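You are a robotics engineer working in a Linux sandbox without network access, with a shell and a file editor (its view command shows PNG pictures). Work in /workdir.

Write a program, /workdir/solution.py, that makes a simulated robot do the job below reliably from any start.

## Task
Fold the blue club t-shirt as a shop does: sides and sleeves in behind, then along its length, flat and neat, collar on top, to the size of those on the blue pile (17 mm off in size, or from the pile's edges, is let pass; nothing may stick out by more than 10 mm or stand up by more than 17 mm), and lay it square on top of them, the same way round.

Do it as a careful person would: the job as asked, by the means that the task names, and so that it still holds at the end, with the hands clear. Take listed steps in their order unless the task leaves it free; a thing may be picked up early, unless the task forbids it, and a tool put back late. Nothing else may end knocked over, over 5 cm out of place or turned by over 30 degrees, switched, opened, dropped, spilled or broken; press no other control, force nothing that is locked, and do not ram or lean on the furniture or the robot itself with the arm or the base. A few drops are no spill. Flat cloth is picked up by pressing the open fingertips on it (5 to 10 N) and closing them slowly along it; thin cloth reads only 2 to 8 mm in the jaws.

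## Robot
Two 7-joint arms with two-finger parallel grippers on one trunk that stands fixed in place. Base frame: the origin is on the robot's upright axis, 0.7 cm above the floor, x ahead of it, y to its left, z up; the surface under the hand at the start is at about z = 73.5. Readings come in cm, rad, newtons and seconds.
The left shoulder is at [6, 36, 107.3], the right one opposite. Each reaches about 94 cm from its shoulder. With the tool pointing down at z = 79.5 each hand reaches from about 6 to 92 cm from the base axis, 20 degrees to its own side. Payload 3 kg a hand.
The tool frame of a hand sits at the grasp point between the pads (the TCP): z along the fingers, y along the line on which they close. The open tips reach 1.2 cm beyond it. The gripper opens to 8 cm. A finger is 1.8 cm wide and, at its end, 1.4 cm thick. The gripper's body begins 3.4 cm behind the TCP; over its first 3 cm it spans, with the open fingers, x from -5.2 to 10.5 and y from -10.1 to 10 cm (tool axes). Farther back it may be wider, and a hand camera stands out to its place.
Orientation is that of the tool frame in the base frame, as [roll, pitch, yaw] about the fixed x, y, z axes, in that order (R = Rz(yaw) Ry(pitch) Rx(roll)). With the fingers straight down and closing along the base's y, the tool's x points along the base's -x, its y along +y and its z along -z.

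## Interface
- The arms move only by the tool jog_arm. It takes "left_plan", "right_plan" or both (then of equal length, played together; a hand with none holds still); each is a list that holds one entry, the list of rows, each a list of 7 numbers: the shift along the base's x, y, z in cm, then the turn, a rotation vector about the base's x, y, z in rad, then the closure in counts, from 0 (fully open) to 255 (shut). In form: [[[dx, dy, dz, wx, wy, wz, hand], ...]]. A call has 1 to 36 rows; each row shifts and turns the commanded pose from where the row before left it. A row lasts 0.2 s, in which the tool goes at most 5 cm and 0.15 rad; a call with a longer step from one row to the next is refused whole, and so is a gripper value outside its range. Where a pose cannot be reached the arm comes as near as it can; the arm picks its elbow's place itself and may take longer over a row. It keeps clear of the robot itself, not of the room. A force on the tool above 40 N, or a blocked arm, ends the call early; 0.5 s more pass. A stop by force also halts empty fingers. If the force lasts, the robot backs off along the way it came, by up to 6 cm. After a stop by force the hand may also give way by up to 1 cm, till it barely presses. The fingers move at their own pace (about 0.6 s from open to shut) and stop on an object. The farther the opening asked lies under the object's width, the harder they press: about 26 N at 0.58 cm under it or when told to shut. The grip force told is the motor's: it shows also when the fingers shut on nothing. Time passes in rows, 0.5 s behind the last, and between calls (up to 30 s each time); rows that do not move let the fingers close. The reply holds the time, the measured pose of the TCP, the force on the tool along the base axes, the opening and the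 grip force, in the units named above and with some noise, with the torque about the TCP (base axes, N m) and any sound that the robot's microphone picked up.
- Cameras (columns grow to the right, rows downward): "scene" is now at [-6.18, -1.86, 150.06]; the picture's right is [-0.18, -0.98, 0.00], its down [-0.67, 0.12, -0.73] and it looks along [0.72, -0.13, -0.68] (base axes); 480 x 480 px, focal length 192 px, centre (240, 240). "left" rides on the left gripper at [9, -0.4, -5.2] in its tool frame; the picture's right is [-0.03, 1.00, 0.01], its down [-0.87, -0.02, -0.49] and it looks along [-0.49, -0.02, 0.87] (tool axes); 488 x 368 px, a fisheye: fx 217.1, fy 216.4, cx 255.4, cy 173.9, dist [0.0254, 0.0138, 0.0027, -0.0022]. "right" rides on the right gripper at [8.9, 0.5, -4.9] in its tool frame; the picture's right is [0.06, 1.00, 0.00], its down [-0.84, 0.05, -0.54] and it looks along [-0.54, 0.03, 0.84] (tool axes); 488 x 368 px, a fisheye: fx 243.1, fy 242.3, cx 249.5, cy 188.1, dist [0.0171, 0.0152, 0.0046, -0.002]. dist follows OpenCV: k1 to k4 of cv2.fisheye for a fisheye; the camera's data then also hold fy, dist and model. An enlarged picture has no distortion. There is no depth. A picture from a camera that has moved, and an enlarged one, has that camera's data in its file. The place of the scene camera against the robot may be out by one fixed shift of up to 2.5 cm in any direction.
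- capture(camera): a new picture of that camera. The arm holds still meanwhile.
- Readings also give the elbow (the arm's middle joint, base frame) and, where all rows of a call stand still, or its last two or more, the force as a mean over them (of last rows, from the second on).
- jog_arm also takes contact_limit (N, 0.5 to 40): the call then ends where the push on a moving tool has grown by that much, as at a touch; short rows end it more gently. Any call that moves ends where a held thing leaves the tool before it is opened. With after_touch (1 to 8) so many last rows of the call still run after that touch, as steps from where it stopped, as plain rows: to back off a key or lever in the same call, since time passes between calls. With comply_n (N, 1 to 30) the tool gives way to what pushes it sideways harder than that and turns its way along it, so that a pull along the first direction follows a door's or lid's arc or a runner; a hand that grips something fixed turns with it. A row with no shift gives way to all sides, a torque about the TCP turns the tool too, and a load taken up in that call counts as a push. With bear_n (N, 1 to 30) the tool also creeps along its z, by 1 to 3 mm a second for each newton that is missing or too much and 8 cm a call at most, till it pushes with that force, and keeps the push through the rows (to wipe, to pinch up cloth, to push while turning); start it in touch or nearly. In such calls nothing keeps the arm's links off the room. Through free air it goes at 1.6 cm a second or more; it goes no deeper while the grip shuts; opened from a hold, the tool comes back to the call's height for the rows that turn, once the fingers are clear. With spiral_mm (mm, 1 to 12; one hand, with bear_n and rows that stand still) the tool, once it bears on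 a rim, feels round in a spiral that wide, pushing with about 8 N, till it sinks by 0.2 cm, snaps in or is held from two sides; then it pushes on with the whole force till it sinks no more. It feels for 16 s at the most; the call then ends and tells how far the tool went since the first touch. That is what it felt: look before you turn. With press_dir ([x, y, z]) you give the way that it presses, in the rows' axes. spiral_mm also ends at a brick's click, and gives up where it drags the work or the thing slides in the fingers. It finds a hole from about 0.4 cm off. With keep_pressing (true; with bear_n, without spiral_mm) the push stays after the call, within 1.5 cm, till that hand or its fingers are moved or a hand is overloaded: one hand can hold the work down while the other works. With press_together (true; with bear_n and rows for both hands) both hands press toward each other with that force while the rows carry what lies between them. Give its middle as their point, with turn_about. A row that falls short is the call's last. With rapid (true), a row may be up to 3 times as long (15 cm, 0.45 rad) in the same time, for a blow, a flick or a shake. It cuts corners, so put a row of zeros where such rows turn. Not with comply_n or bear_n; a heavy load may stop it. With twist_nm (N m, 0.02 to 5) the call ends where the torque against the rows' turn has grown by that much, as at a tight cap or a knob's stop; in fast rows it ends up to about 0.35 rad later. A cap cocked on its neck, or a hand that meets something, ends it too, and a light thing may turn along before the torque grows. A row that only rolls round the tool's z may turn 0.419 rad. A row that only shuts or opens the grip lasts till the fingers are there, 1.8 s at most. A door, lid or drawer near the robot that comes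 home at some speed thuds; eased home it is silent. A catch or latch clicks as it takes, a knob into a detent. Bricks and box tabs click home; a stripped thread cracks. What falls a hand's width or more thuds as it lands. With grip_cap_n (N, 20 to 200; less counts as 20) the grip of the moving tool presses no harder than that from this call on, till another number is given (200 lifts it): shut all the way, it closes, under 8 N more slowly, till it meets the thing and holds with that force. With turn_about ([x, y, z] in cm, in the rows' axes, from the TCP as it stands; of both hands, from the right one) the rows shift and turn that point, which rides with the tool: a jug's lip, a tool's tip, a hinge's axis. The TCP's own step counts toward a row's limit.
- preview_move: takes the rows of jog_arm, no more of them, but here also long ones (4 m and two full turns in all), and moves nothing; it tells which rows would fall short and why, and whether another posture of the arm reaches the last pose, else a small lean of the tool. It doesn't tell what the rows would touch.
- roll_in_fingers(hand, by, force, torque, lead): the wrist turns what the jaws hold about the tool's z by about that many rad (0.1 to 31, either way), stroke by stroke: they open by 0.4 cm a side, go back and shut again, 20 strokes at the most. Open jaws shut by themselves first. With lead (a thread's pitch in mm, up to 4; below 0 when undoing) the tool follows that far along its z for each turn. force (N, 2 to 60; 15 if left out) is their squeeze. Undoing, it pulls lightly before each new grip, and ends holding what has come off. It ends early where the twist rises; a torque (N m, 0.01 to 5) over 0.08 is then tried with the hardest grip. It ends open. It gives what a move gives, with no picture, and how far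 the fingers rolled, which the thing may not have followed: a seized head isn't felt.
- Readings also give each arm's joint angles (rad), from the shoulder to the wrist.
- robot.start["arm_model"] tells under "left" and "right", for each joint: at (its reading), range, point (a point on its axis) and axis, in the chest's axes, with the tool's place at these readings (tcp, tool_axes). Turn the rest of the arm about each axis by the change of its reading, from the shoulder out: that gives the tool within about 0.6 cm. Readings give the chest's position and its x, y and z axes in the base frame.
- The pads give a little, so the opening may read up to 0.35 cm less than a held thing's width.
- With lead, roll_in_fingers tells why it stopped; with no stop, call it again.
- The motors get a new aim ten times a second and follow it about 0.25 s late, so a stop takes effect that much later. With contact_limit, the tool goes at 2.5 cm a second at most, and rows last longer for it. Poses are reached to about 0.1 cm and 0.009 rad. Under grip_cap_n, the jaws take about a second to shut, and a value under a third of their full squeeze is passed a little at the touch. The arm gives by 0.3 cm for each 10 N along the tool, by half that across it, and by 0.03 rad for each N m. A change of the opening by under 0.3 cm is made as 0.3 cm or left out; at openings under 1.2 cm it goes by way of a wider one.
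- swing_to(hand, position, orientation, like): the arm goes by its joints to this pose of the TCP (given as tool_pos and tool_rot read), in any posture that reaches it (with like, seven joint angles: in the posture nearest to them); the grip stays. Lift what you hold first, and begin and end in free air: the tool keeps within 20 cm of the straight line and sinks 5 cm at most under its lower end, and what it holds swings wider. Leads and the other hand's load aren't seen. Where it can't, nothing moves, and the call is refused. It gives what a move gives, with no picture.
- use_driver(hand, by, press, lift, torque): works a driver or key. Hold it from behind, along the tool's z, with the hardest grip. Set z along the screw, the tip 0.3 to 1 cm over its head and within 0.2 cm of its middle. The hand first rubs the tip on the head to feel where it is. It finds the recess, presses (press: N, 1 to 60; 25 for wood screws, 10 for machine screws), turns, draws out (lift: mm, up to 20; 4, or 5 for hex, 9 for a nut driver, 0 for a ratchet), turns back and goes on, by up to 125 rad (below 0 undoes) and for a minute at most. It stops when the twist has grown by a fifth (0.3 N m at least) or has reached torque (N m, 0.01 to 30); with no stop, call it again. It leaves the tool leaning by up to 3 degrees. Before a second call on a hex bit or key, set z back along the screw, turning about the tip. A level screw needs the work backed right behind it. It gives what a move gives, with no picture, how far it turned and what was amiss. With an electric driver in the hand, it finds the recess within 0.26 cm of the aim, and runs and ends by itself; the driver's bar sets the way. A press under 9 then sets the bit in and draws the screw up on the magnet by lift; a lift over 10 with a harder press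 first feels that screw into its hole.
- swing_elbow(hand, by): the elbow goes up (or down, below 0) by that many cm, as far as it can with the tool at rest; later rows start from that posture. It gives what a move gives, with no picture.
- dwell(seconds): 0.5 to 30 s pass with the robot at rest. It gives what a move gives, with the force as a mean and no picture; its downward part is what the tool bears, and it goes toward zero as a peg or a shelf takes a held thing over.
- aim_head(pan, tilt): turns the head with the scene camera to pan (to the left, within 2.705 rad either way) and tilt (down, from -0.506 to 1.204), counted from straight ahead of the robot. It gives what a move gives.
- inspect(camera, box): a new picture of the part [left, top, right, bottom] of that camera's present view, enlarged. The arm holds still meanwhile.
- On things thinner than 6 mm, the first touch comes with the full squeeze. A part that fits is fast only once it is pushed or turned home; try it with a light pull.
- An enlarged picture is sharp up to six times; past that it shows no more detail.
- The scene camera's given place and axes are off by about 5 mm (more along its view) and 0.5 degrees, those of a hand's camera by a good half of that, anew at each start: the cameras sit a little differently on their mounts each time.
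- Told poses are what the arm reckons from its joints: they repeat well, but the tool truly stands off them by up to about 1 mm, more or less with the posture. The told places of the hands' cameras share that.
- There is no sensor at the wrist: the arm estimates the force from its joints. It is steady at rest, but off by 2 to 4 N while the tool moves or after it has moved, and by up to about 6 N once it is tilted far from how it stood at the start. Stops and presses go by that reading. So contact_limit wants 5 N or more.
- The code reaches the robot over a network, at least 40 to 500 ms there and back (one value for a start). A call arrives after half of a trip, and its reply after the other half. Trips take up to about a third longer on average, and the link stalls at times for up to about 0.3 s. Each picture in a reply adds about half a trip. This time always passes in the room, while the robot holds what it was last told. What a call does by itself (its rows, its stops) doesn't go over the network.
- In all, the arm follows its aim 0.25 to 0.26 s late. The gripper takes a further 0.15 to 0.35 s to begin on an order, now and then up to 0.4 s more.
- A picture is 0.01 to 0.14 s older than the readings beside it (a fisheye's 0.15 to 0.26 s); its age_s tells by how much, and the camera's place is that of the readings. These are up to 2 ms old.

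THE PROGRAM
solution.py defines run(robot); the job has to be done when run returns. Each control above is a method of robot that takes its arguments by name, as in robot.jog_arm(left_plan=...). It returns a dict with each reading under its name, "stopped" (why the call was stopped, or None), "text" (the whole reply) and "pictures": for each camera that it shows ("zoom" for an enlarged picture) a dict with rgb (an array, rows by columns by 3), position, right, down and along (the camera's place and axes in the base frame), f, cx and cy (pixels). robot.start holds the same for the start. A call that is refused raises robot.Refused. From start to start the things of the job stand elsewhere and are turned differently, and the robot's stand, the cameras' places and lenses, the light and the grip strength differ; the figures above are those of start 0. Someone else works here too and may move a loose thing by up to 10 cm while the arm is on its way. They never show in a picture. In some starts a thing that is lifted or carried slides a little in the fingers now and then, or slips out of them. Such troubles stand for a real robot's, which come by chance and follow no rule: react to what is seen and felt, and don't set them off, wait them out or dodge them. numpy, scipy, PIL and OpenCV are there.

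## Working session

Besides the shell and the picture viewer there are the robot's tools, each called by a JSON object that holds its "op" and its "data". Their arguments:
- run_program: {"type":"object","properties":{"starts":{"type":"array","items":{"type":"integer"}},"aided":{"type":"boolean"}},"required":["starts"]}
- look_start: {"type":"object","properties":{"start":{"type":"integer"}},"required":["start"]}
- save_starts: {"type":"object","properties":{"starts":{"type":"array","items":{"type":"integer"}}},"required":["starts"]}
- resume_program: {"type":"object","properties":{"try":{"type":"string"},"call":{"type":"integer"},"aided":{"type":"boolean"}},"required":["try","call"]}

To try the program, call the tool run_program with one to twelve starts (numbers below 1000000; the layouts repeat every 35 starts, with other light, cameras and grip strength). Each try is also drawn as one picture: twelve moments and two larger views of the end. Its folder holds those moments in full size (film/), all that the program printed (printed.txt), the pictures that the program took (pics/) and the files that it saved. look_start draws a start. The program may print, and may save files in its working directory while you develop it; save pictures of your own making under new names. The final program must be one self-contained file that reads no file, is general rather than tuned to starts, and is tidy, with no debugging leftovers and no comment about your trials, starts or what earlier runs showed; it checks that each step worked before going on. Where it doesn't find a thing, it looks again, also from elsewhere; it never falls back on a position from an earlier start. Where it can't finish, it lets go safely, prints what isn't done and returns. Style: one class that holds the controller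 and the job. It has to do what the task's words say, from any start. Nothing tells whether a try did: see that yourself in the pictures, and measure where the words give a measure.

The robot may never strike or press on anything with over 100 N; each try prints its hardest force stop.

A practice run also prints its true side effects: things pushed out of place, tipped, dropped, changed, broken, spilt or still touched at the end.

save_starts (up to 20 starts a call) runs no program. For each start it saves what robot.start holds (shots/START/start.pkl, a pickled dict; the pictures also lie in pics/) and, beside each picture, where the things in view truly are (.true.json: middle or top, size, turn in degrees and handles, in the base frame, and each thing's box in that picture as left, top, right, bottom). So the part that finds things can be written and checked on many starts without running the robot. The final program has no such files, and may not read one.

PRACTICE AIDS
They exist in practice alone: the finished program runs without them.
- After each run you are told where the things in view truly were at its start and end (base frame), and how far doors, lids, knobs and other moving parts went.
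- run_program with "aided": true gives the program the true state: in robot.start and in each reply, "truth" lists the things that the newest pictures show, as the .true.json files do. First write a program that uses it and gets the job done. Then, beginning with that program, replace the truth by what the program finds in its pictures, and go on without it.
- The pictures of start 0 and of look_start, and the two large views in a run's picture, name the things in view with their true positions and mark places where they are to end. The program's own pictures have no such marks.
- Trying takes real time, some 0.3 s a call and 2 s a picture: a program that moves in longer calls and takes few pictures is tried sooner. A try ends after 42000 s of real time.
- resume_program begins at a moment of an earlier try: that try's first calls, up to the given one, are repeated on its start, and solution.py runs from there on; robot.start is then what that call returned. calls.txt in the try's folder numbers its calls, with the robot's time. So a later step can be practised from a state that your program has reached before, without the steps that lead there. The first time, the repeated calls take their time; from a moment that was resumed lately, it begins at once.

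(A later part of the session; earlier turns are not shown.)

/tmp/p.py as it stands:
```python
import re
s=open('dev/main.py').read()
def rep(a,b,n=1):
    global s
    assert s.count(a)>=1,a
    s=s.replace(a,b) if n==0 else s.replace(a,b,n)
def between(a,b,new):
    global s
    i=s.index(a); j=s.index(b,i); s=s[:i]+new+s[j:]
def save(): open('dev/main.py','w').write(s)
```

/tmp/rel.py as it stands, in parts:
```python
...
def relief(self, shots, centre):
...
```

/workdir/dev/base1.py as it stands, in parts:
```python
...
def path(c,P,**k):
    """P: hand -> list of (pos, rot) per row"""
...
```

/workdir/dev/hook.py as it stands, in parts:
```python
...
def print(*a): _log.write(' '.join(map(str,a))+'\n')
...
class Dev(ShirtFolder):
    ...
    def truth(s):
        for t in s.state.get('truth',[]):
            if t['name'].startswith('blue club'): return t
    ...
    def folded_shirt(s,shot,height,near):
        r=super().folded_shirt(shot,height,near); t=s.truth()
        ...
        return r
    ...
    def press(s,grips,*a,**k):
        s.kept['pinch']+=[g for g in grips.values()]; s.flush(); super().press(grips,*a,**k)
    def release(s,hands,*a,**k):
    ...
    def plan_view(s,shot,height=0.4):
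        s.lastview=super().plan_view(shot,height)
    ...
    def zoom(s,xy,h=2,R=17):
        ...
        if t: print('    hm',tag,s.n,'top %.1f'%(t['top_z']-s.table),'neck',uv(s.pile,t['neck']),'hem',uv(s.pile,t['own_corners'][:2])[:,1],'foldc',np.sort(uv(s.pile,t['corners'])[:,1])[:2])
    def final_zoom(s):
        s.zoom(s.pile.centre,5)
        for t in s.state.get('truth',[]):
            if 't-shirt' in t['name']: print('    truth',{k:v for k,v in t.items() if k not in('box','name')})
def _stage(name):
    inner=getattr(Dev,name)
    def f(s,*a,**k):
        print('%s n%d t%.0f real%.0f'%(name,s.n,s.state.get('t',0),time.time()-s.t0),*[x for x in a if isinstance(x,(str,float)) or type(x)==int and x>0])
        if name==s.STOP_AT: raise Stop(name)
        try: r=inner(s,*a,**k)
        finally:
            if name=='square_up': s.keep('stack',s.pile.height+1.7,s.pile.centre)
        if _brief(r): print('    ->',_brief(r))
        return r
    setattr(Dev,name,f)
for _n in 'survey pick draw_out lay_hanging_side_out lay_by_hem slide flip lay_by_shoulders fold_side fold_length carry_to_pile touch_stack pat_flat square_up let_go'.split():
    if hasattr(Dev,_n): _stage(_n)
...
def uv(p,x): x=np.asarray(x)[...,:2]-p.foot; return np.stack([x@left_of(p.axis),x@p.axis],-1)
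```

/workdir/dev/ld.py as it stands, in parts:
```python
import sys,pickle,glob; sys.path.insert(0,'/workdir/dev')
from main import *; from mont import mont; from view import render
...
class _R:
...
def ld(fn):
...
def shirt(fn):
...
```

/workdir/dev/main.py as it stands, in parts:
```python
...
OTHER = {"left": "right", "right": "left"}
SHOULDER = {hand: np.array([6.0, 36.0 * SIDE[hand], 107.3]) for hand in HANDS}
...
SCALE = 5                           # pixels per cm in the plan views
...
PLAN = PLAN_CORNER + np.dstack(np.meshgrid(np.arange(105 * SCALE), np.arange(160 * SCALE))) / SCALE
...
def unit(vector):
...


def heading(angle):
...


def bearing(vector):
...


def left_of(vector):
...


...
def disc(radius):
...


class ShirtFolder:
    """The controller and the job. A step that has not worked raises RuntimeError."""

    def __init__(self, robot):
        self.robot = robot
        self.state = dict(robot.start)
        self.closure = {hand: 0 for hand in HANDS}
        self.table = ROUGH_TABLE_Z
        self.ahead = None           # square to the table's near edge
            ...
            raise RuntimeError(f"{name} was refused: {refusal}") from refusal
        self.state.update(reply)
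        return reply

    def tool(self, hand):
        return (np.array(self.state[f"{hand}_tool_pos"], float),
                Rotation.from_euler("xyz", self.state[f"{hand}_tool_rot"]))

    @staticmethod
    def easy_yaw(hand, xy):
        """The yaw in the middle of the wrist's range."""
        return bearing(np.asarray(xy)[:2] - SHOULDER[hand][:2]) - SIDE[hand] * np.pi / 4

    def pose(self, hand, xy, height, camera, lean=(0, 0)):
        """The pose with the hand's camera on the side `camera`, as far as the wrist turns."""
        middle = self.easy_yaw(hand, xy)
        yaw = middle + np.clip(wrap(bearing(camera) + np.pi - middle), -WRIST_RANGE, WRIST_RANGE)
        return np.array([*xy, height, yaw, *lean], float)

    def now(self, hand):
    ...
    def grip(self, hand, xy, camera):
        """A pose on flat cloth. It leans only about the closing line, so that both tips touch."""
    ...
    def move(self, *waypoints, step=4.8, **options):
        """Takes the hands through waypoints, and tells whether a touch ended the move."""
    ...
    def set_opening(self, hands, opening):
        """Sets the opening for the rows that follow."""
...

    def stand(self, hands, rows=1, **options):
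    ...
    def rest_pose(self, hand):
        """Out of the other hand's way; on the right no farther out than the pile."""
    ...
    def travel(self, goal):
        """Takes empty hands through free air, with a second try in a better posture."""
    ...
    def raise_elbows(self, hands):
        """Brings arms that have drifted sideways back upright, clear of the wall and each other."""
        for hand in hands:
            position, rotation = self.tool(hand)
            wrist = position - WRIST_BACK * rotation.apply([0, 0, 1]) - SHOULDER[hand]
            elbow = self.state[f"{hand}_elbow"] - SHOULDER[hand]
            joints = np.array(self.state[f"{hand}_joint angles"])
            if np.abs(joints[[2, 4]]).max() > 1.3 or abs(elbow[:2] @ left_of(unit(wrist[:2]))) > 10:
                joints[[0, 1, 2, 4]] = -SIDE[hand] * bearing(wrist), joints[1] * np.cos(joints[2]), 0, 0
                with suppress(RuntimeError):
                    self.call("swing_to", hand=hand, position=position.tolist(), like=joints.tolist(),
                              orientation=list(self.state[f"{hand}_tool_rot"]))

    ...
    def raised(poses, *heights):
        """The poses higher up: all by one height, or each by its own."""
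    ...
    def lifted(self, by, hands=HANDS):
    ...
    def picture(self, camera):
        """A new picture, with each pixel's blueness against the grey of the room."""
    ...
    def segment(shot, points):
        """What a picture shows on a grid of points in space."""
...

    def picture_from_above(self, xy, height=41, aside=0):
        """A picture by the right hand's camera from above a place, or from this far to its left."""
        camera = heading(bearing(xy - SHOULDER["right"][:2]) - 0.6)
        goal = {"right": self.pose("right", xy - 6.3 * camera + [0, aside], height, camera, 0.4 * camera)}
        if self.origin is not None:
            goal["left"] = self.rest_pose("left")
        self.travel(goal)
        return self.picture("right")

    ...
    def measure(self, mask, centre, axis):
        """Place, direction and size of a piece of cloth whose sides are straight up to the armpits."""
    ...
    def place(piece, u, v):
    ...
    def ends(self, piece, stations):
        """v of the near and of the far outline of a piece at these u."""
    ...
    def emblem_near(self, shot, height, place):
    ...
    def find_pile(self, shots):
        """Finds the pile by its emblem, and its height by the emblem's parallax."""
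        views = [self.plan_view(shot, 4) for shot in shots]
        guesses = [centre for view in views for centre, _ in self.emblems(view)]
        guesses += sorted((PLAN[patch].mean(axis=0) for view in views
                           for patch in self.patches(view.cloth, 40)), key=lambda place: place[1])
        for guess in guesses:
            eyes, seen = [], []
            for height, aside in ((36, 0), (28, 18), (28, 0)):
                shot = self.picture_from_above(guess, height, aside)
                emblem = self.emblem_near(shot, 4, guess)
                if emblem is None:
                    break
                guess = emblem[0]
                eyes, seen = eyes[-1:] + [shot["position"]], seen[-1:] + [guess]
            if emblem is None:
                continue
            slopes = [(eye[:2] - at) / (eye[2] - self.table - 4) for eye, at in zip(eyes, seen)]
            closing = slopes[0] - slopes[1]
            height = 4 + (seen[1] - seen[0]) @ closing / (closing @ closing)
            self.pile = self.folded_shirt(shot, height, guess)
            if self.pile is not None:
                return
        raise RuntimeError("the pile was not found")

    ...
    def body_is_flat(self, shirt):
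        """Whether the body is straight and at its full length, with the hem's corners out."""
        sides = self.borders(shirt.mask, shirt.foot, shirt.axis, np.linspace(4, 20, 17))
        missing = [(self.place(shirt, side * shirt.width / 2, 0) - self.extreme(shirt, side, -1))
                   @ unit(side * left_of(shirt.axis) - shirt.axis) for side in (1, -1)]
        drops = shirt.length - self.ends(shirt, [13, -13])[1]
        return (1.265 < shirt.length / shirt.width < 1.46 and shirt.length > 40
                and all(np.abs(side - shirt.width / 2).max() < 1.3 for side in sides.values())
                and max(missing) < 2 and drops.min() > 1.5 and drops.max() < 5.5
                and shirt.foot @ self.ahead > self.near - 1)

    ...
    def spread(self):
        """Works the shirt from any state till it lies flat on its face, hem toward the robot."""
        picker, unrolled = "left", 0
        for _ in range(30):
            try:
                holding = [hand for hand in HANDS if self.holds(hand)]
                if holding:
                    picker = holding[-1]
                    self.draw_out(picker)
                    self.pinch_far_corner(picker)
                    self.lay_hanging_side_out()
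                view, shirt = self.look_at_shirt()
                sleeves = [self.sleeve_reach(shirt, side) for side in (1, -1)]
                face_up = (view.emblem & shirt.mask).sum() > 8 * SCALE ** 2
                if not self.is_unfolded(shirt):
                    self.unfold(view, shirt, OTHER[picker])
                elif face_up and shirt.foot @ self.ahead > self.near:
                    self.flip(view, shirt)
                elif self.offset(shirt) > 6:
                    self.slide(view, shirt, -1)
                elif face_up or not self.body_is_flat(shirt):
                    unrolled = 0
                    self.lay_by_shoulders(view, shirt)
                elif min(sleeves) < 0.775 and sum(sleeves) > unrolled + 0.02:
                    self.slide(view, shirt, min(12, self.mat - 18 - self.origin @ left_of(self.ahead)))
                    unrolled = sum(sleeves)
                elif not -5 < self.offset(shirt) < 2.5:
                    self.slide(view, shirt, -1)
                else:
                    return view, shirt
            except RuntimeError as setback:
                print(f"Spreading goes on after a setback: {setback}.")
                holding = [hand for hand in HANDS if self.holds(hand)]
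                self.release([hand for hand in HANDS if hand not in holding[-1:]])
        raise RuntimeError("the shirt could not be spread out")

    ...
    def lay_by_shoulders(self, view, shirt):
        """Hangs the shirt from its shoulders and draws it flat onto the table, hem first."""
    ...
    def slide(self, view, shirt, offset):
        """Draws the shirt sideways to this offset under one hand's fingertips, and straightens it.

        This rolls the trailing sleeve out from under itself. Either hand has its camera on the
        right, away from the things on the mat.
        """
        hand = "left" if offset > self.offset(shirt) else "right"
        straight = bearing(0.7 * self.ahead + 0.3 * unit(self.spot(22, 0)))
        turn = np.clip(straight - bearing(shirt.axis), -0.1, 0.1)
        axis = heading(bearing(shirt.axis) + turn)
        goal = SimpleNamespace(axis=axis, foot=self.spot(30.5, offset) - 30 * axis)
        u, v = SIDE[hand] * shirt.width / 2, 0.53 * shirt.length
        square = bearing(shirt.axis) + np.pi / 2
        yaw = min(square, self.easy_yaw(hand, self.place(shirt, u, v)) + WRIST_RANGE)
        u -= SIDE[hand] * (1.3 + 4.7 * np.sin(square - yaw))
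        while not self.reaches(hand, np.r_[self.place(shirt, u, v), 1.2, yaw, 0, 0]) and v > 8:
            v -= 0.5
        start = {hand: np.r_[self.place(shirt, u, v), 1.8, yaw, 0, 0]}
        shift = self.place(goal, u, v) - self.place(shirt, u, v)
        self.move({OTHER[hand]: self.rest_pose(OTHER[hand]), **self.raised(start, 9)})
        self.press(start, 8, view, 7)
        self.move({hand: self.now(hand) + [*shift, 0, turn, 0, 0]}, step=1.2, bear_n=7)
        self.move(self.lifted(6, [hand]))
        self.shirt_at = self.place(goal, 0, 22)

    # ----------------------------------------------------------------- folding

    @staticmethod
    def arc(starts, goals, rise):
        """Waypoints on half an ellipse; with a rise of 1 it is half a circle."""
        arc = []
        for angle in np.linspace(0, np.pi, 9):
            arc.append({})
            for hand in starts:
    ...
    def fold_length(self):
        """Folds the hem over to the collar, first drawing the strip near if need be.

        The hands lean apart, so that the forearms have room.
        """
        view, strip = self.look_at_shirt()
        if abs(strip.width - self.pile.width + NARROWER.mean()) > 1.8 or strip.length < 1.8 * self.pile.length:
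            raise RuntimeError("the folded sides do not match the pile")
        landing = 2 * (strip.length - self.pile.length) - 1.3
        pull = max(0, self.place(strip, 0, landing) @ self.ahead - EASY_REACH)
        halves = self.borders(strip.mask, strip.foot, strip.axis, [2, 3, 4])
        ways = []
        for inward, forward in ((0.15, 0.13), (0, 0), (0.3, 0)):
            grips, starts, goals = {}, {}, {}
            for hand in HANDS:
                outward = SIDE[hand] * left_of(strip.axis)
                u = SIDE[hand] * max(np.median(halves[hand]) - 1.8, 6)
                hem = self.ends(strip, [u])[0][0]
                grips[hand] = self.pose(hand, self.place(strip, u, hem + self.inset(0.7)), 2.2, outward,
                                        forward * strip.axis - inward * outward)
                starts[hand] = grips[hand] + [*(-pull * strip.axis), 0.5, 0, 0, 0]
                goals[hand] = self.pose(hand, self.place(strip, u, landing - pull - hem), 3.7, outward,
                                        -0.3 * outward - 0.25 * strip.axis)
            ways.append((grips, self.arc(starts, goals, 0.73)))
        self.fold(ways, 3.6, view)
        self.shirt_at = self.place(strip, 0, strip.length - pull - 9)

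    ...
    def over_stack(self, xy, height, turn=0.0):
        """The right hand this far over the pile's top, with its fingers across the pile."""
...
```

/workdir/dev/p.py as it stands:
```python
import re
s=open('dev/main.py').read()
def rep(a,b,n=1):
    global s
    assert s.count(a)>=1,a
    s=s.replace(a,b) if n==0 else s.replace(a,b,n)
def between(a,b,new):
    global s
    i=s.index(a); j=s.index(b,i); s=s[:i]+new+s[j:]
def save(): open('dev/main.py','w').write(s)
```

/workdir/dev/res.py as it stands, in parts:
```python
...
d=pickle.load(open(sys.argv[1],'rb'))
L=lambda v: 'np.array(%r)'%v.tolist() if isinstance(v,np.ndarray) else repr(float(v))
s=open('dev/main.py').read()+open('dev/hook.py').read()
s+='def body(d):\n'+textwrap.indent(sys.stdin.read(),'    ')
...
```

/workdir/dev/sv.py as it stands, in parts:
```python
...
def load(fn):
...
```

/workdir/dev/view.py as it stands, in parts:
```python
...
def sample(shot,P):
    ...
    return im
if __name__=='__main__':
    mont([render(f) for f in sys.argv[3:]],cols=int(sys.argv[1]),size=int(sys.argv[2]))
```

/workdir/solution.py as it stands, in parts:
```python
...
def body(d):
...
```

View /tmp/m.png

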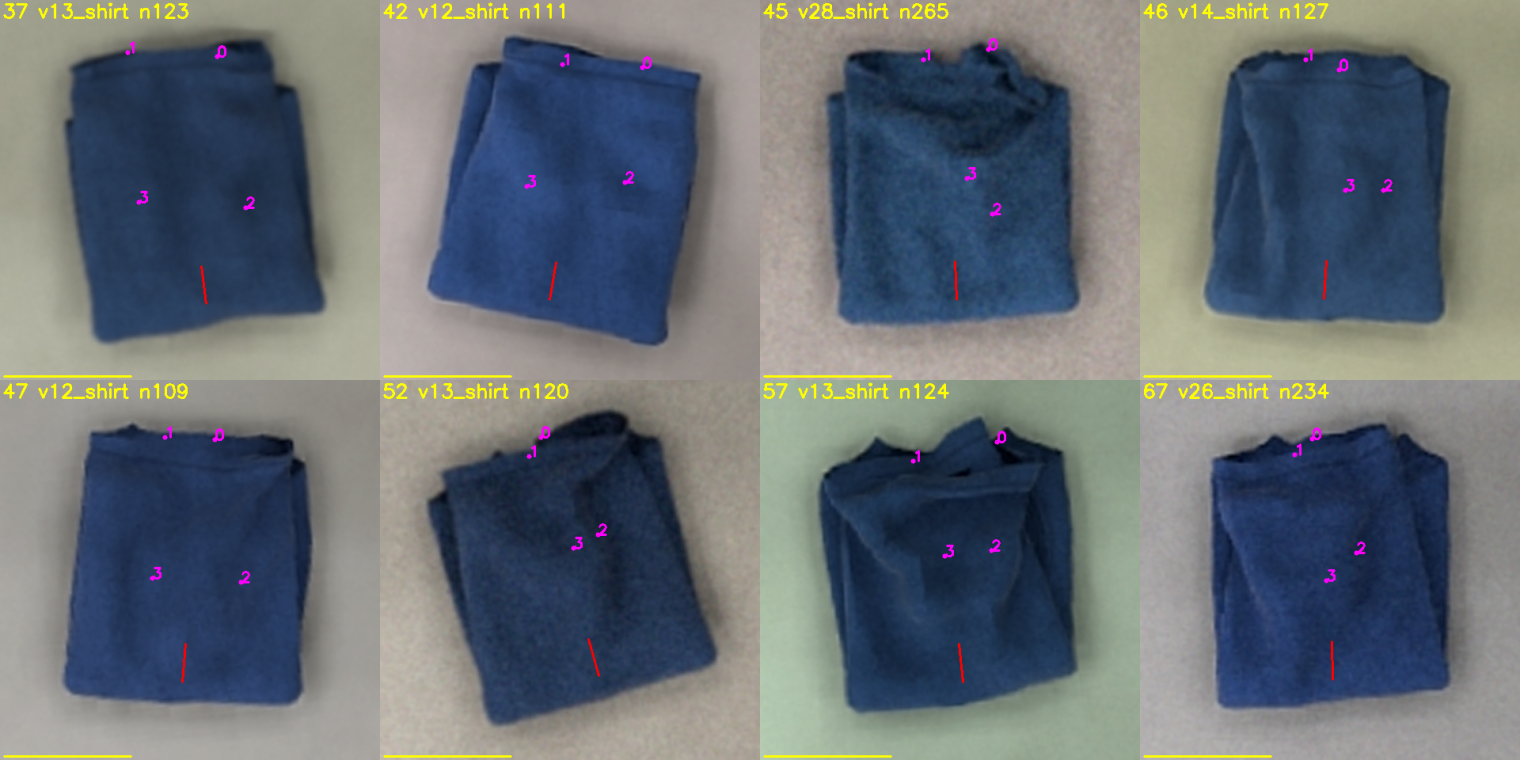

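```bash
cd /workdir && cat > /tmp/pa.py <<'E'
exec(open('dev/p.py').read())
rep("abs(elbow[:2] @ left_of(unit(wrist[:2]))) > 10:","abs(elbow[:2] @ left_of(unit(wrist[:2]))) > 4:")
between('''    def picture_from_above(''','''        if self.origin is not None:
            goal["left"]''','''    def picture_from_above(self, xy, height=41, shift=(0, 0)):
        """A picture by the right hand's camera from above a place, or shifted from there."""
        camera = heading(bearing(xy - SHOULDER["right"][:2]) - 0.6)
        goal = {"right": self.pose("right", xy - 6.3 * camera + shift, height, camera, 0.4 * camera)}
''')
rep('''    @staticmethod
    def patches(''','''    def relief(self, centre):
        """A picture from above a place, and a plan of the cloth's heights around it.

        Each height is the one at which three pictures agree best on the cloth's grain.
        """
        shots = [self.picture_from_above(centre, 27, shift) for shift in ((6, 6), (6, -5), (0, 0))]
        window = ndimage.find_objects(np.int8(np.abs(PLAN - centre).max(axis=2) < 17))[0]
        levels, agreement, cloth = np.arange(0, 11, 0.1), [], []
        for level in levels:
            grid = np.insert(PLAN[window], 2, self.table + level, axis=2)
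            views = [self.segment(shot, grid) for shot in shots]
            grains = [view.brightness - blurred(view.brightness, 0.4) for view in views]
            grain = sum(grain / np.sqrt(blurred(grain ** 2, 0.4) + 1e-5) for grain in grains)
            agreement.append(blurred(grain ** 2, 0.8))
            cloth.append(np.all([view.cloth for view in views], axis=0))
        best = ndimage.median_filter(np.argmax(agreement, axis=0), 7)
        heights = np.zeros(PLAN.shape[:2])
        heights[window] = levels[best] * np.take_along_axis(np.array(cloth), best[None], 0)[0]
        return shots[-1], cv2.morphologyEx(heights, cv2.MORPH_OPEN, disc(0.4))

    @staticmethod
    def height_at(heights, place, radius=4):
        return np.median(heights[np.linalg.norm(PLAN - place, axis=2) < radius])

    @staticmethod
    def patches(''')
rep('''class ShirtFolder:''','''def blurred(plan, radius):
    return cv2.GaussianBlur(plan, (0, 0), radius * SCALE)


class ShirtFolder:''')
between('''        """Finds the pile by its emblem, and''','''        views = [self.plan_view(shot, 4)''','''        """Finds the pile by its emblem."""
''')
between('''            eyes, seen = [], []''','''        raise RuntimeError("the pile was not found")''','''            emblem = self.emblem_near(self.picture_from_above(guess, 36), 4, guess)
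            if emblem is not None:
                shot, heights = self.relief(emblem[0])
                self.pile = self.folded_shirt(shot, self.height_at(heights, emblem[0]), emblem[0])
            if self.pile is not None:
                return
''')
# tug
rep('''        return (1.265 < shirt.length / shirt.width < 1.46 and shirt.length > 40
''','''        return (1.19 < shirt.length / shirt.width < 1.46 and shirt.length > 38.5
''')
rep('''                    self.slide(view, shirt, -1)
                else:
                    return view, shirt
''','''                    self.slide(view, shirt, -1)
                elif tugged + 0.5 < shirt.length < 1.325 * shirt.width:
                    tugged = shirt.length
                    self.tug(view, shirt)
                elif shirt.length < 1.28 * shirt.width:
                    unrolled = tugged = 0
                    self.lay_by_shoulders(view, shirt)
                else:
                    return view, shirt
''')
rep('''        picker, unrolled = "left", 0
''','''        picker, unrolled, tugged = "left", 0, 0
''')
rep('''                    unrolled = 0
''','''                    unrolled = tugged = 0
''')
between('''        start = {hand: np.r_[self.place(shirt, u, v), 1.8, yaw, 0, 0]}''','''    # ----------------------------------------------------------------- folding''','''        self.drag(hand, view, np.r_[self.place(shirt, u, v), 1.8, yaw, 0, 0],
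                  self.place(goal, u, v) - self.place(shirt, u, v), turn)
        self.shirt_at = self.place(goal, 0, 22)

    def tug(self, view, shirt):
        """Draws the hem toward the robot, which takes out a ridge across the body."""
        slack = 1.355 * shirt.width - shirt.length
        self.drag("right", view, self.grip("right", self.place(shirt, 0, 6), shirt.axis), -slack * shirt.axis, 0)

    def drag(self, hand, view, start, shift, turn):
        """Draws cloth over the table under one hand's open fingertips."""
        self.move({OTHER[hand]: self.rest_pose(OTHER[hand]), **self.raised({hand: start}, 9)})
        self.press({hand: start}, 8, view, 7)
        self.move({hand: self.now(hand) + [*shift, 0, turn, 0, 0]}, step=1.2, bear_n=7)
        self.move(self.lifted(6, [hand]))

''')
rep('''                hem = self.ends(strip, [u])[0][0]
''','''                hem = max(self.ends(strip, [u])[0][0], self.near + 1.5 - self.place(strip, u, 0) @ self.ahead)
''')
save()
s=open('dev/hook.py').read()
rep('''    def final_zoom(s):''','''    def relief(s,centre):
        shots=[]; inner=s.picture
        def pic(c): shots.append(inner(c)); return shots[-1]
        s.picture=pic
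        try: r=super().relief(centre)
        finally: del s.picture
        s.nh=getattr(s,'nh',0)+1; H=r[1]; t=s.truth(); m=H[H>0]
        pickle.dump([{k:v for k,v in c.items() if k not in('blueness','brightness')} for c in shots],open('hm_%02d_%s.pkl'%(s.nh,getattr(s,'tag','')),'wb'))
        pl=[x['top_z']-s.table for x in s.state.get('truth',[]) if 't-shirt' in x['name'] and x is not t]
        print('    relief',s.nh,getattr(s,'tag',''),'n%d mid %.1f med %.1f max %.1f'%(s.n,s.height_at(H,centre),np.median(m),m.max()),end_truth(s,t) if s.pile and t else np.array(pl))
        return r
    def final_zoom(s):''')
rep('''def _stage(name):''','''def end_truth(s,t): return 'top %.1f neck %s hem %s foldc %s'%(t['top_z']-s.table,uv(s.pile,t['neck']),uv(s.pile,t['own_corners'][:2])[:,1],np.sort(uv(s.pile,t['corners'])[:,1])[:2])
def _stage(name):''')
rep("slide flip","slide tug flip")
open('dev/hook.py','w').write(s)
E
python3 /tmp/pa.py; head -2 runs/042_start46/log.txt; sed -n '/^carry/,/^square/p' runs/042_start46/log.txt | cut -c1-140; tail -2 runs/042_start46/log.txt | cut -c1-200
python3 dev/res.py runs/042_start46/v16_stack.pkl <<'E'
p=d.pile; print('pile h',p.height); p.height=3.6
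def see(tag):
    d.tag=tag; shot,H=d.relief(p.centre); h=d.height_at(H,p.centre); return d.folded_shirt(shot,h,p.centre),H
d.zoom(p.centre,5)
d.release(["right"], 4.8, -2 * p.axis, rise=6)
d.set_opening(['right'],8)
st,H=see('rel')
def nudge(u,v,du,dv,turn,depth,tag):
    global st,H
    a=d.place(p,u,v); b=d.place(p,u+du,v+dv); h=2.3+1.2-depth
    d.move(*(d.over_stack(a,x,-turn) for x in (11,4.5))); f0=d.state['right_force'][2]
    d.move(d.over_stack(a,h,-turn),step=1); f1=d.state['right_force'][2]
    d.move(d.over_stack(b,h),step=0.4); print('NUDGE',tag,'F %.1f'%(f1-f0),np.array(d.state['right_force']))
    d.move(d.lifted(6,['right'])); see(tag)
nudge(0,5,0,-2,0,0.8,'v5 -2 d.8')
nudge(0,10,0,0,0.14,0.8,'c turn8 d.8')
nudge(2,10,1.5,0,0,0.8,'u+1.5 d.8')
nudge(-2,10,-1.5,0,0,1.3,'u-1.5 d1.3')
nudge(0,15,0,1.5,0,1.0,'v15 +1.5 d1')
nudge(0,3,0,-2,0,1.3,'v3 -2 d1.3')
E
```

```text
survey n0 t0 real0
    table 75.31 yaw 4.2 near 30.6 mat 20.0 origin [38.5 -8.2] pile c[ 56.1 -48.1] a-13.0 L21.9 W18.3 h3.16 e[ 54.8 -47. ] ea-13.0
carry_to_pile n123 t294 real1199
    pile 125 c[ 56.1 -48.1] a-13.2 L21.7 W18.3 h3.16 e[ 54.9 -47.1] ea-12.9
    look 127 c[69.4 -6. ] a-3.3 L21.3 W17.8 area 367 flat/sl 0 0.648 0.672 off -2.7 open 0.26 top 3.7
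    pinch 132 diff 0.01 r [62.5 -5.6  1.7] lean0.23 F14 w0.77 dt 11.7
    over: emblem moved [-0.3 -0.1] hang [17.  15.8 17. ]
pat_flat n137 t328 real1598
square_up n140 t345 real1741
    truth {'centre': [55.9, -48.3, 77.8], 'corners': [[66.6, -41.3, 78.6], [46.5, -39.0, 78.2], [43.2, -52.5, 78.2], [62.3, -59.5, 77.2]], 'top_z': 79.2}
    truth {'centre': [55.3, -48.8, 76.0], 'corners': [[66.4, -42.4, 76.9], [46.3, -39.1, 76.4], [42.4, -52.4, 76.4], [61.2, -60.2, 76.8]], 'top_z': 77.2}
```

{"op": "resume_program", "data": {"try": "042_start46", "call": 135, "aided": true}}

```text
start 46: the program ran to its end; ended at 474 s after 76 calls; force stops 0; side effects: none; picture: runs/044_start46/film.png
truly, at the start (base frame, cm): blue club t-shirt middle [54.6, -17.0, 77.8], its own corners (two of the hem, then the upper outer ends) [[56.4, -17.3, 75.3], [52.0, -12.3, 75.3], [49.1, -9.2, 75.7], [62.5, -22.8, 75.3]], the middle of its top edge [52.2, -5.7, 75.3], 24% lying open; folded club t-shirt middle [56.0, -48.3, 78.2]; folded club t-shirt middle [55.3, -48.8, 76.2]; green cleaner bottle middle [65.6, 36.8, 79.8], turned -137.0 degrees; pink leader spool middle [55.5, 36.3, 77.1], turned -104.0 degrees; red spare spool middle [44.3, 33.1, 77.1], turned -95.0 degrees; white swab tube middle [61.5, 41.7, 78.8], turned -70.0 degrees; blue washer tub middle [36.1, 27.9, 77.2], turned -44.0 degrees; purple wax stick middle [47.2, 41.2, 78.0], turned -56.0 degrees; yellow grease jar middle [40.9, 39.7, 77.2], turned -101.0 degrees; amber oil dropper middle [53.8, 46.4, 79.4], turned -40.0 degrees
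truly, at the end (base frame, cm): blue club t-shirt middle [55.4, -48.2, 79.9], its own corners (two of the hem, then the upper outer ends) [[63.7, -50.6, 79.4], [63.5, -54.3, 79.5], [58.0, -45.7, 79.3], [57.1, -48.0, 79.5]], the middle of its top edge [65.7, -52.8, 79.7], 26% lying open; folded club t-shirt middle [56.0, -48.3, 77.9]; folded club t-shirt middle [55.3, -48.8, 76.1]; green cleaner bottle middle [65.6, 36.8, 79.8], turned -137.0 degrees; pink leader spool middle [55.5, 36.3, 77.1], turned -104.0 degrees; white swab tube middle [61.5, 41.7, 78.8], turned -70.0 degrees; purple wax stick middle [47.2, 41.2, 78.0], turned -56.0 degrees; red spare spool middle [44.3, 33.1, 77.1], turned -95.0 degrees; amber oil dropper middle [53.8, 46.4, 79.4], turned -40.0 degrees; yellow grease jar middle [40.9, 39.7, 77.2], turned -101.0 degrees; blue washer tub middle [36.1, 27.9, 77.2], turned -44.0 degrees; orange bearing carton middle [32.1, 42.2, 77.3], turned -101.0 degrees
```

```bash
cd /workdir; grep -v truth runs/044_start46/log.txt | cut -c1-150; cat > dev/rl.py <<'E'
# rl.py SIZE ctx.pkl hm files... (ctx '-' = last v*.pkl of that run) -> in-program reliefs in pile frame
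import sys,os; sys.path.insert(0,'/workdir/dev')
from ld import *
from view import sample
def prep(f,s):
    g=s['gripper']; f.call=lambda *a,**k:{'pictures':{'x':s}}; r=f.picture('x'); r['gripper']=g; return r
def rel(f,fn):
    it=iter([prep(f,s) for s in pickle.load(open(fn,'rb'))]); f.picture_from_above=lambda *a:next(it); return f.relief(f.pile.centre)
def draw(f,shot,H,tag):
    p=f.pile; V,U=np.meshgrid(np.arange(25,-3,-.1),np.arange(12.5,-12.5,-.1),indexing='ij'); P=p.foot+U[...,None]*left_of(p.axis)+V[...,None]*p.axis
    h=f.sample(H,P); mid=f.height_at(H,p.centre); col=sample(shot,np.dstack([P,U*0+f.table+mid-.7])).astype(float)
    c=np.uint8(255*(col/np.percentile(col,90)).clip(0,1)**.7); im=cv2.applyColorMap(np.uint8(np.clip((h-(4 if mid>5 else 2))/4,0,1)*255),cv2.COLORMAP_JET); im[h==0]=60
    for x in(c,im): cv2.rectangle(x,(int(125-5*p.width),int(250-10*p.length)),(int(125+5*p.width),250),(255,255,255) if x is im else (0,255,255),1)
    out=np.vstack([c,im]); cv2.putText(out,tag,(3,16),0,.55,(0,0,255),2); return out
if __name__=='__main__':
    ims=[]
    for fn in sys.argv[3:]:
        f,d=ld(sys.argv[2] if sys.argv[2]!='-' else sorted(glob.glob(os.path.dirname(fn)+'/v*.pkl'))[-1])
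        ims.append(draw(f,*rel(f,fn),fn.split('start')[1].replace('/hm_',' ')[:-4]))
    n=int(sys.argv[1]); ims+=[ims[0]*0]*(-len(ims)%n); o=np.vstack([np.hstack(ims[i:i+n]) for i in range(0,len(ims),n)]); k=min(1,1600/o.shape[1])
    cv2.imwrite('/tmp/m.png',cv2.resize(o,None,fx=k,fy=k,interpolation=cv2.INTER_AREA))
E
time python3 dev/rl.py 7 runs/042_start46/v16_stack.pkl runs/044_start46/hm_*.pkl
```

```text
pile h 3.1621955843297314
      swing 10 right [ 0.3 -0.3 -0.5  2.6 -0.7  0.6 -1.9]
    relief 1 rel n11 mid 7.4 med 6.7 max 9.4 top 9.6 neck [-2.1 21.5] hem [18.4 19.4] foldc [2.4 3.9]
    stack 11 off [0.1 1. ] emb [0.1 3.1] ang -3.2 L20.9 W16.5 top 9.6
NUDGE v5 -2 d.8 F 1.0 [ 1.5 -0.4  0.9]
    relief 2 v5 -2 d.8 n21 mid 6.9 med 6.0 max 7.6 top 7.6 neck [-2.1 21.3] hem [18.4 19.3] foldc [0.8 2.7]
    stack 21 off [-0.1  0.9] emb [0.2 2.2] ang -10.6 L21.2 W16.9 top 7.6
NUDGE c turn8 d.8 F 1.3 [ 0.8 -0.6  1. ]
      swing 31 right [-0.5 -0.3  0.4  2.6 -0.3  0.5 -2.2]
    relief 3 c turn8 d.8 n32 mid 6.7 med 6.0 max 7.8 top 7.6 neck [-2.1 21.3] hem [18.4 19.4] foldc [0.9 2.7]
    stack 32 off [-0.1  0.9] emb [0.4 2.2] ang -9.9 L21.3 W16.9 top 7.6
NUDGE u+1.5 d.8 F -0.3 [ 0.8 -2.6  1.1]
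    relief 4 u+1.5 d.8 n42 mid 6.6 med 6.0 max 7.7 top 7.7 neck [-1.9 21.1] hem [18.4 19.3] foldc [1.1 2.7]
    stack 42 off [0.2 0.9] emb [1.1 2.1] ang -10.0 L21.4 W17.1 top 7.7
NUDGE u-1.5 d1.3 F 2.6 [-0.2 -0.1  0.1]
      swing 52 right [-0.5 -0.3  0.4  2.6 -0.3  0.5 -2.2]
    relief 5 u-1.5 d1.3 n53 mid 6.0 med 5.8 max 7.5 top 7.3 neck [-2.3 21. ] hem [18.3 19.3] foldc [0.7 2.8]
    stack 53 off [-0.1  0.7] emb [0.4 2. ] ang -11.3 L21.6 W17.5 top 7.3
NUDGE v15 +1.5 d1 F -0.2 [-1.6  0.4 -0.2]
    relief 6 v15 +1.5 d1 n63 mid 5.9 med 5.6 max 6.7 top 7.3 neck [-2.1 21.7] hem [18.9 19.9] foldc [1.  3.1]
    stack 63 off [-0.1  0.9] emb [0.3 2.6] ang -10.0 L21.9 W17.5 top 7.3
NUDGE v3 -2 d1.3 F 1.5 [ 0.2 -1.9  0. ]
      swing 73 right [-0.5 -0.3  0.4  2.6 -0.3  0.5 -2.2]
    relief 7 v3 -2 d1.3 n74 mid 6.0 med 5.5 max 6.6 top 7.1 neck [-2.3 21.3] hem [18.8 19.5] foldc [0.4 2.8]
    stack 74 off [-0.1  0.8] emb [0.2 1.7] ang -13.6 L21.9 W17.5 top 7.1
end n74 t471 real358
real	0m7.918s
user	0m7.866s
sys	0m0.159s
```

View /tmp/m.png

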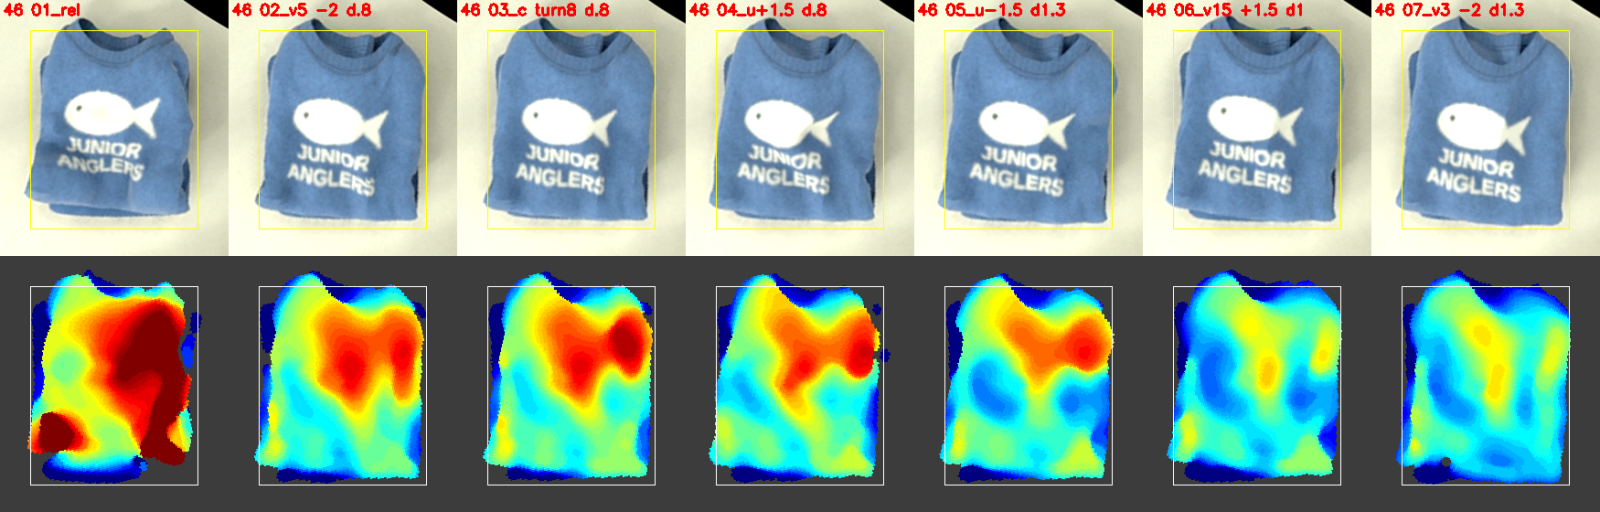

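```bash
cd /workdir; cat > /tmp/pre.py <<'E'
p=d.pile
def see(tag):
    d.tag=tag; shot,H=d.relief(p.centre); s=d.measure(ndimage.binary_fill_holes(H>p.height+0.3),p.centre,p.axis); t=d.truth()
    pl=max((x for x in d.state['truth'] if x['name'].startswith('folded')),key=lambda x:x['top_z'])
    print('       outline off',uv(p,s.centre)-[0,p.length/2],'ang %.1f L%.1f W%.1f'%(np.degrees(bearing(s.axis)-bearing(p.axis)),s.length,s.width),'c',uv(p,t['centre']),'pile c',uv(p,pl['centre']),'%.1f'%(pl['centre'][2]-d.table)); return s,H
def pats(spots,h=2.8):
    d.set_opening(['right'],8); d.travel(d.over_stack(p.centre,14))
    d.move(*(d.over_stack(d.place(p,u,v),x) for u,v in spots for x in (7,h+.8,h,h,7)))
def nudge(u,v,du,dv,turn,F,tag,yaw=0):
    a=d.place(p,u,v); b=d.place(p,u+du,v+dv); d.set_opening(['right'],8)
    d.move(*(d.over_stack(a,x,yaw-turn) for x in (11,4.5,2.6))); d.stand(['right'],rows=8,bear_n=F); z=d.now('right')[2]-p.height
    d.move({'right':d.now('right')+[*(b-a),0,turn,0,0]},step=0.4); print('NUDGE',tag,'z %.1f'%z,np.array(d.state['right_force']))
    d.move(d.lifted(6,['right'])); see(tag)
def tweak(u,v,du,dv,tag,op=2.5,h=2.0,yaw=0):
    a=d.place(p,u,v); b=d.place(p,u+du,v+dv); d.set_opening(['right'],op)
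    d.move(*(d.over_stack(a,x,yaw) for x in (11,4.5,h+.6,h))); d.set_opening(['right'],0); d.stand(['right']); print('TWEAK',tag,d.state['right_gripper_width'],np.array(d.state['right_force']))
    with suppress(RuntimeError): d.move(d.over_stack(a,h+1.8,yaw),d.over_stack(b,h+1.8,yaw),d.over_stack(b,h+1,yaw),step=0.7)
    d.release(['right'],5,rise=6); see(tag)
E
(cat /tmp/pre.py; cat <<'E'
p.height=3.6
d.release(["right"], 4.8, -2 * p.axis, rise=6)
pats([(0,17),(0,12),(0,7),(0,2),(3,14),(3,8),(3,2),(-3,2),(-3,8),(-3,14)]); see('pats')
tweak(6,5,-1,-2,'tw L -1,-2')
tweak(-6,4,-1.5,0,'tw R -1.5,0')
nudge(0,3,0,-2.5,0,5,'v3 -2.5 F5')
nudge(0,10,0,0,-0.2,5,'c turn-11 F5')
nudge(0,10,0,0,0.2,5,'c turn+11 F5')
nudge(0,16,0,2.5,0,5,'v16 +2.5 F5')
E
) | python3 dev/res.py runs/042_start46/v16_stack.pkl
```

```text
(no output)
```

{"op": "resume_program", "data": {"try": "042_start46", "call": 135, "aided": true}}

```text
start 46: the program ran to its end; ended at 494 s after 76 calls; force stops 0; side effects: none; picture: runs/045_start46/film.png
truly, at the start (base frame, cm): blue club t-shirt middle [54.6, -17.0, 77.8], its own corners (two of the hem, then the upper outer ends) [[56.4, -17.3, 75.3], [52.0, -12.3, 75.3], [49.1, -9.2, 75.7], [62.5, -22.8, 75.3]], the middle of its top edge [52.2, -5.7, 75.3], 24% lying open; folded club t-shirt middle [56.0, -48.3, 78.2]; folded club t-shirt middle [55.3, -48.8, 76.2]; green cleaner bottle middle [65.6, 36.8, 79.8], turned -137.0 degrees; pink leader spool middle [55.5, 36.3, 77.1], turned -104.0 degrees; red spare spool middle [44.3, 33.1, 77.1], turned -95.0 degrees; white swab tube middle [61.5, 41.7, 78.8], turned -70.0 degrees; blue washer tub middle [36.1, 27.9, 77.2], turned -44.0 degrees; purple wax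 stick middle [47.2, 41.2, 78.0], turned -56.0 degrees; yellow grease jar middle [40.9, 39.7, 77.2], turned -101.0 degrees; amber oil dropper middle [53.8, 46.4, 79.4], turned -40.0 degrees
truly, at the end (base frame, cm): blue club t-shirt middle [55.4, -48.6, 79.6], its own corners (two of the hem, then the upper outer ends) [[64.3, -49.8, 79.0], [64.3, -54.1, 79.0], [57.3, -45.4, 79.3], [56.8, -47.6, 79.9]], the middle of its top edge [66.7, -51.6, 79.0], 26% lying open; folded club t-shirt middle [56.1, -48.3, 77.7]; folded club t-shirt middle [55.4, -48.8, 76.0]; green cleaner bottle middle [65.6, 36.8, 79.8], turned -137.0 degrees; pink leader spool middle [55.5, 36.3, 77.1], turned -104.0 degrees; white swab tube middle [61.5, 41.7, 78.8], turned -70.0 degrees; red spare spool middle [44.3, 33.1, 77.1], turned -95.0 degrees; purple wax stick middle [47.2, 41.2, 78.0], turned -56.0 degrees; amber oil dropper middle [53.8, 46.4, 79.4], turned -40.0 degrees; yellow grease jar middle [40.9, 39.7, 77.2], turned -101.0 degrees; blue washer tub middle [36.1, 27.9, 77.2], turned -44.0 degrees; orange bearing carton middle [32.1, 42.2, 77.3], turned -101.0 degrees
```

```bash
cd /workdir && grep -vE "truth|swing" runs/045_start46/log.txt | cut -c1-150; python3 dev/rl.py 7 runs/042_start46/v16_stack.pkl runs/045_start46/hm_*.pkl
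```

```text
    relief 1 pats n11 mid 6.4 med 6.1 max 7.1 top 6.9 neck [-2.1 21.5] hem [18.7 19.6] foldc [0.7 2.7]
       outline off [-0.1  1.3] ang -4.4 L21.5 W17.4 c [-0.  10.5] pile c [-0.2 10.8] 2.8
TWEAK tw L -1,-2 0.2 [-0.9  0.2  0.6]
    relief 2 tw L -1,-2 n22 mid 6.6 med 6.0 max 7.2 top 7.1 neck [-1.1 21.4] hem [18.7 19.6] foldc [0.6 1.8]
       outline off [0.  0.8] ang -1.1 L21.7 W17.5 c [-0. 10.] pile c [-0.2 10.8] 2.7
TWEAK tw R -1.5,0 0.4 [ 0.6 -1.5  0.1]
    relief 3 tw R -1.5,0 n33 mid 6.5 med 5.8 max 7.0 top 6.9 neck [-1.1 21.2] hem [18.6 19.6] foldc [1.  1.2]
       outline off [-0.4  0.5] ang 1.0 L21.9 W17.6 c [-0.6  9.9] pile c [-0.2 10.8] 2.6
NUDGE v3 -2.5 F5 z 2.2 [ 1.9 -1.2  0.3]
    relief 4 v3 -2.5 F5 n43 mid 6.4 med 5.8 max 6.9 top 6.9 neck [-1.1 21. ] hem [18.5 19.5] foldc [0.9 1.1]
       outline off [-0.5  0.3] ang 1.6 L22.2 W16.8 c [-0.6  9.7] pile c [-0.2 10.8] 2.6
NUDGE c turn-11 F5 z 2.3 [-2.  -0.2  2. ]
    relief 5 c turn-11 F5 n53 mid 6.1 med 5.5 max 6.9 top 6.8 neck [-1.3 20.9] hem [18.5 19.4] foldc [0.7 1.3]
       outline off [-0.6  0.3] ang 0.5 L21.8 W17.0 c [-0.6  9.7] pile c [-0.2 10.8] 2.6
NUDGE c turn+11 F5 z 1.9 [-0.9 -1.2  1.6]
    relief 6 c turn+11 F5 n64 mid 6.0 med 5.5 max 7.0 top 6.8 neck [-0.9 20.8] hem [18.5 19.5] foldc [1.  1.1]
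       outline off [-0.6  0.2] ang 1.1 L21.6 W17.0 c [-0.5  9.7] pile c [-0.2 10.8] 2.6
NUDGE v16 +2.5 F5 z 1.7 [-1.6 -1.7  0.3]
    relief 7 v16 +2.5 F5 n74 mid 5.8 med 5.1 max 6.3 top 6.2 neck [-0.9 22. ] hem [19.2 20.2] foldc [1.4 1.5]
       outline off [-0.7  0.7] ang 0.4 L21.9 W16.9 c [-0.6 10.3] pile c [-0.1 10.9] 2.4
end n74 t491 real563
```

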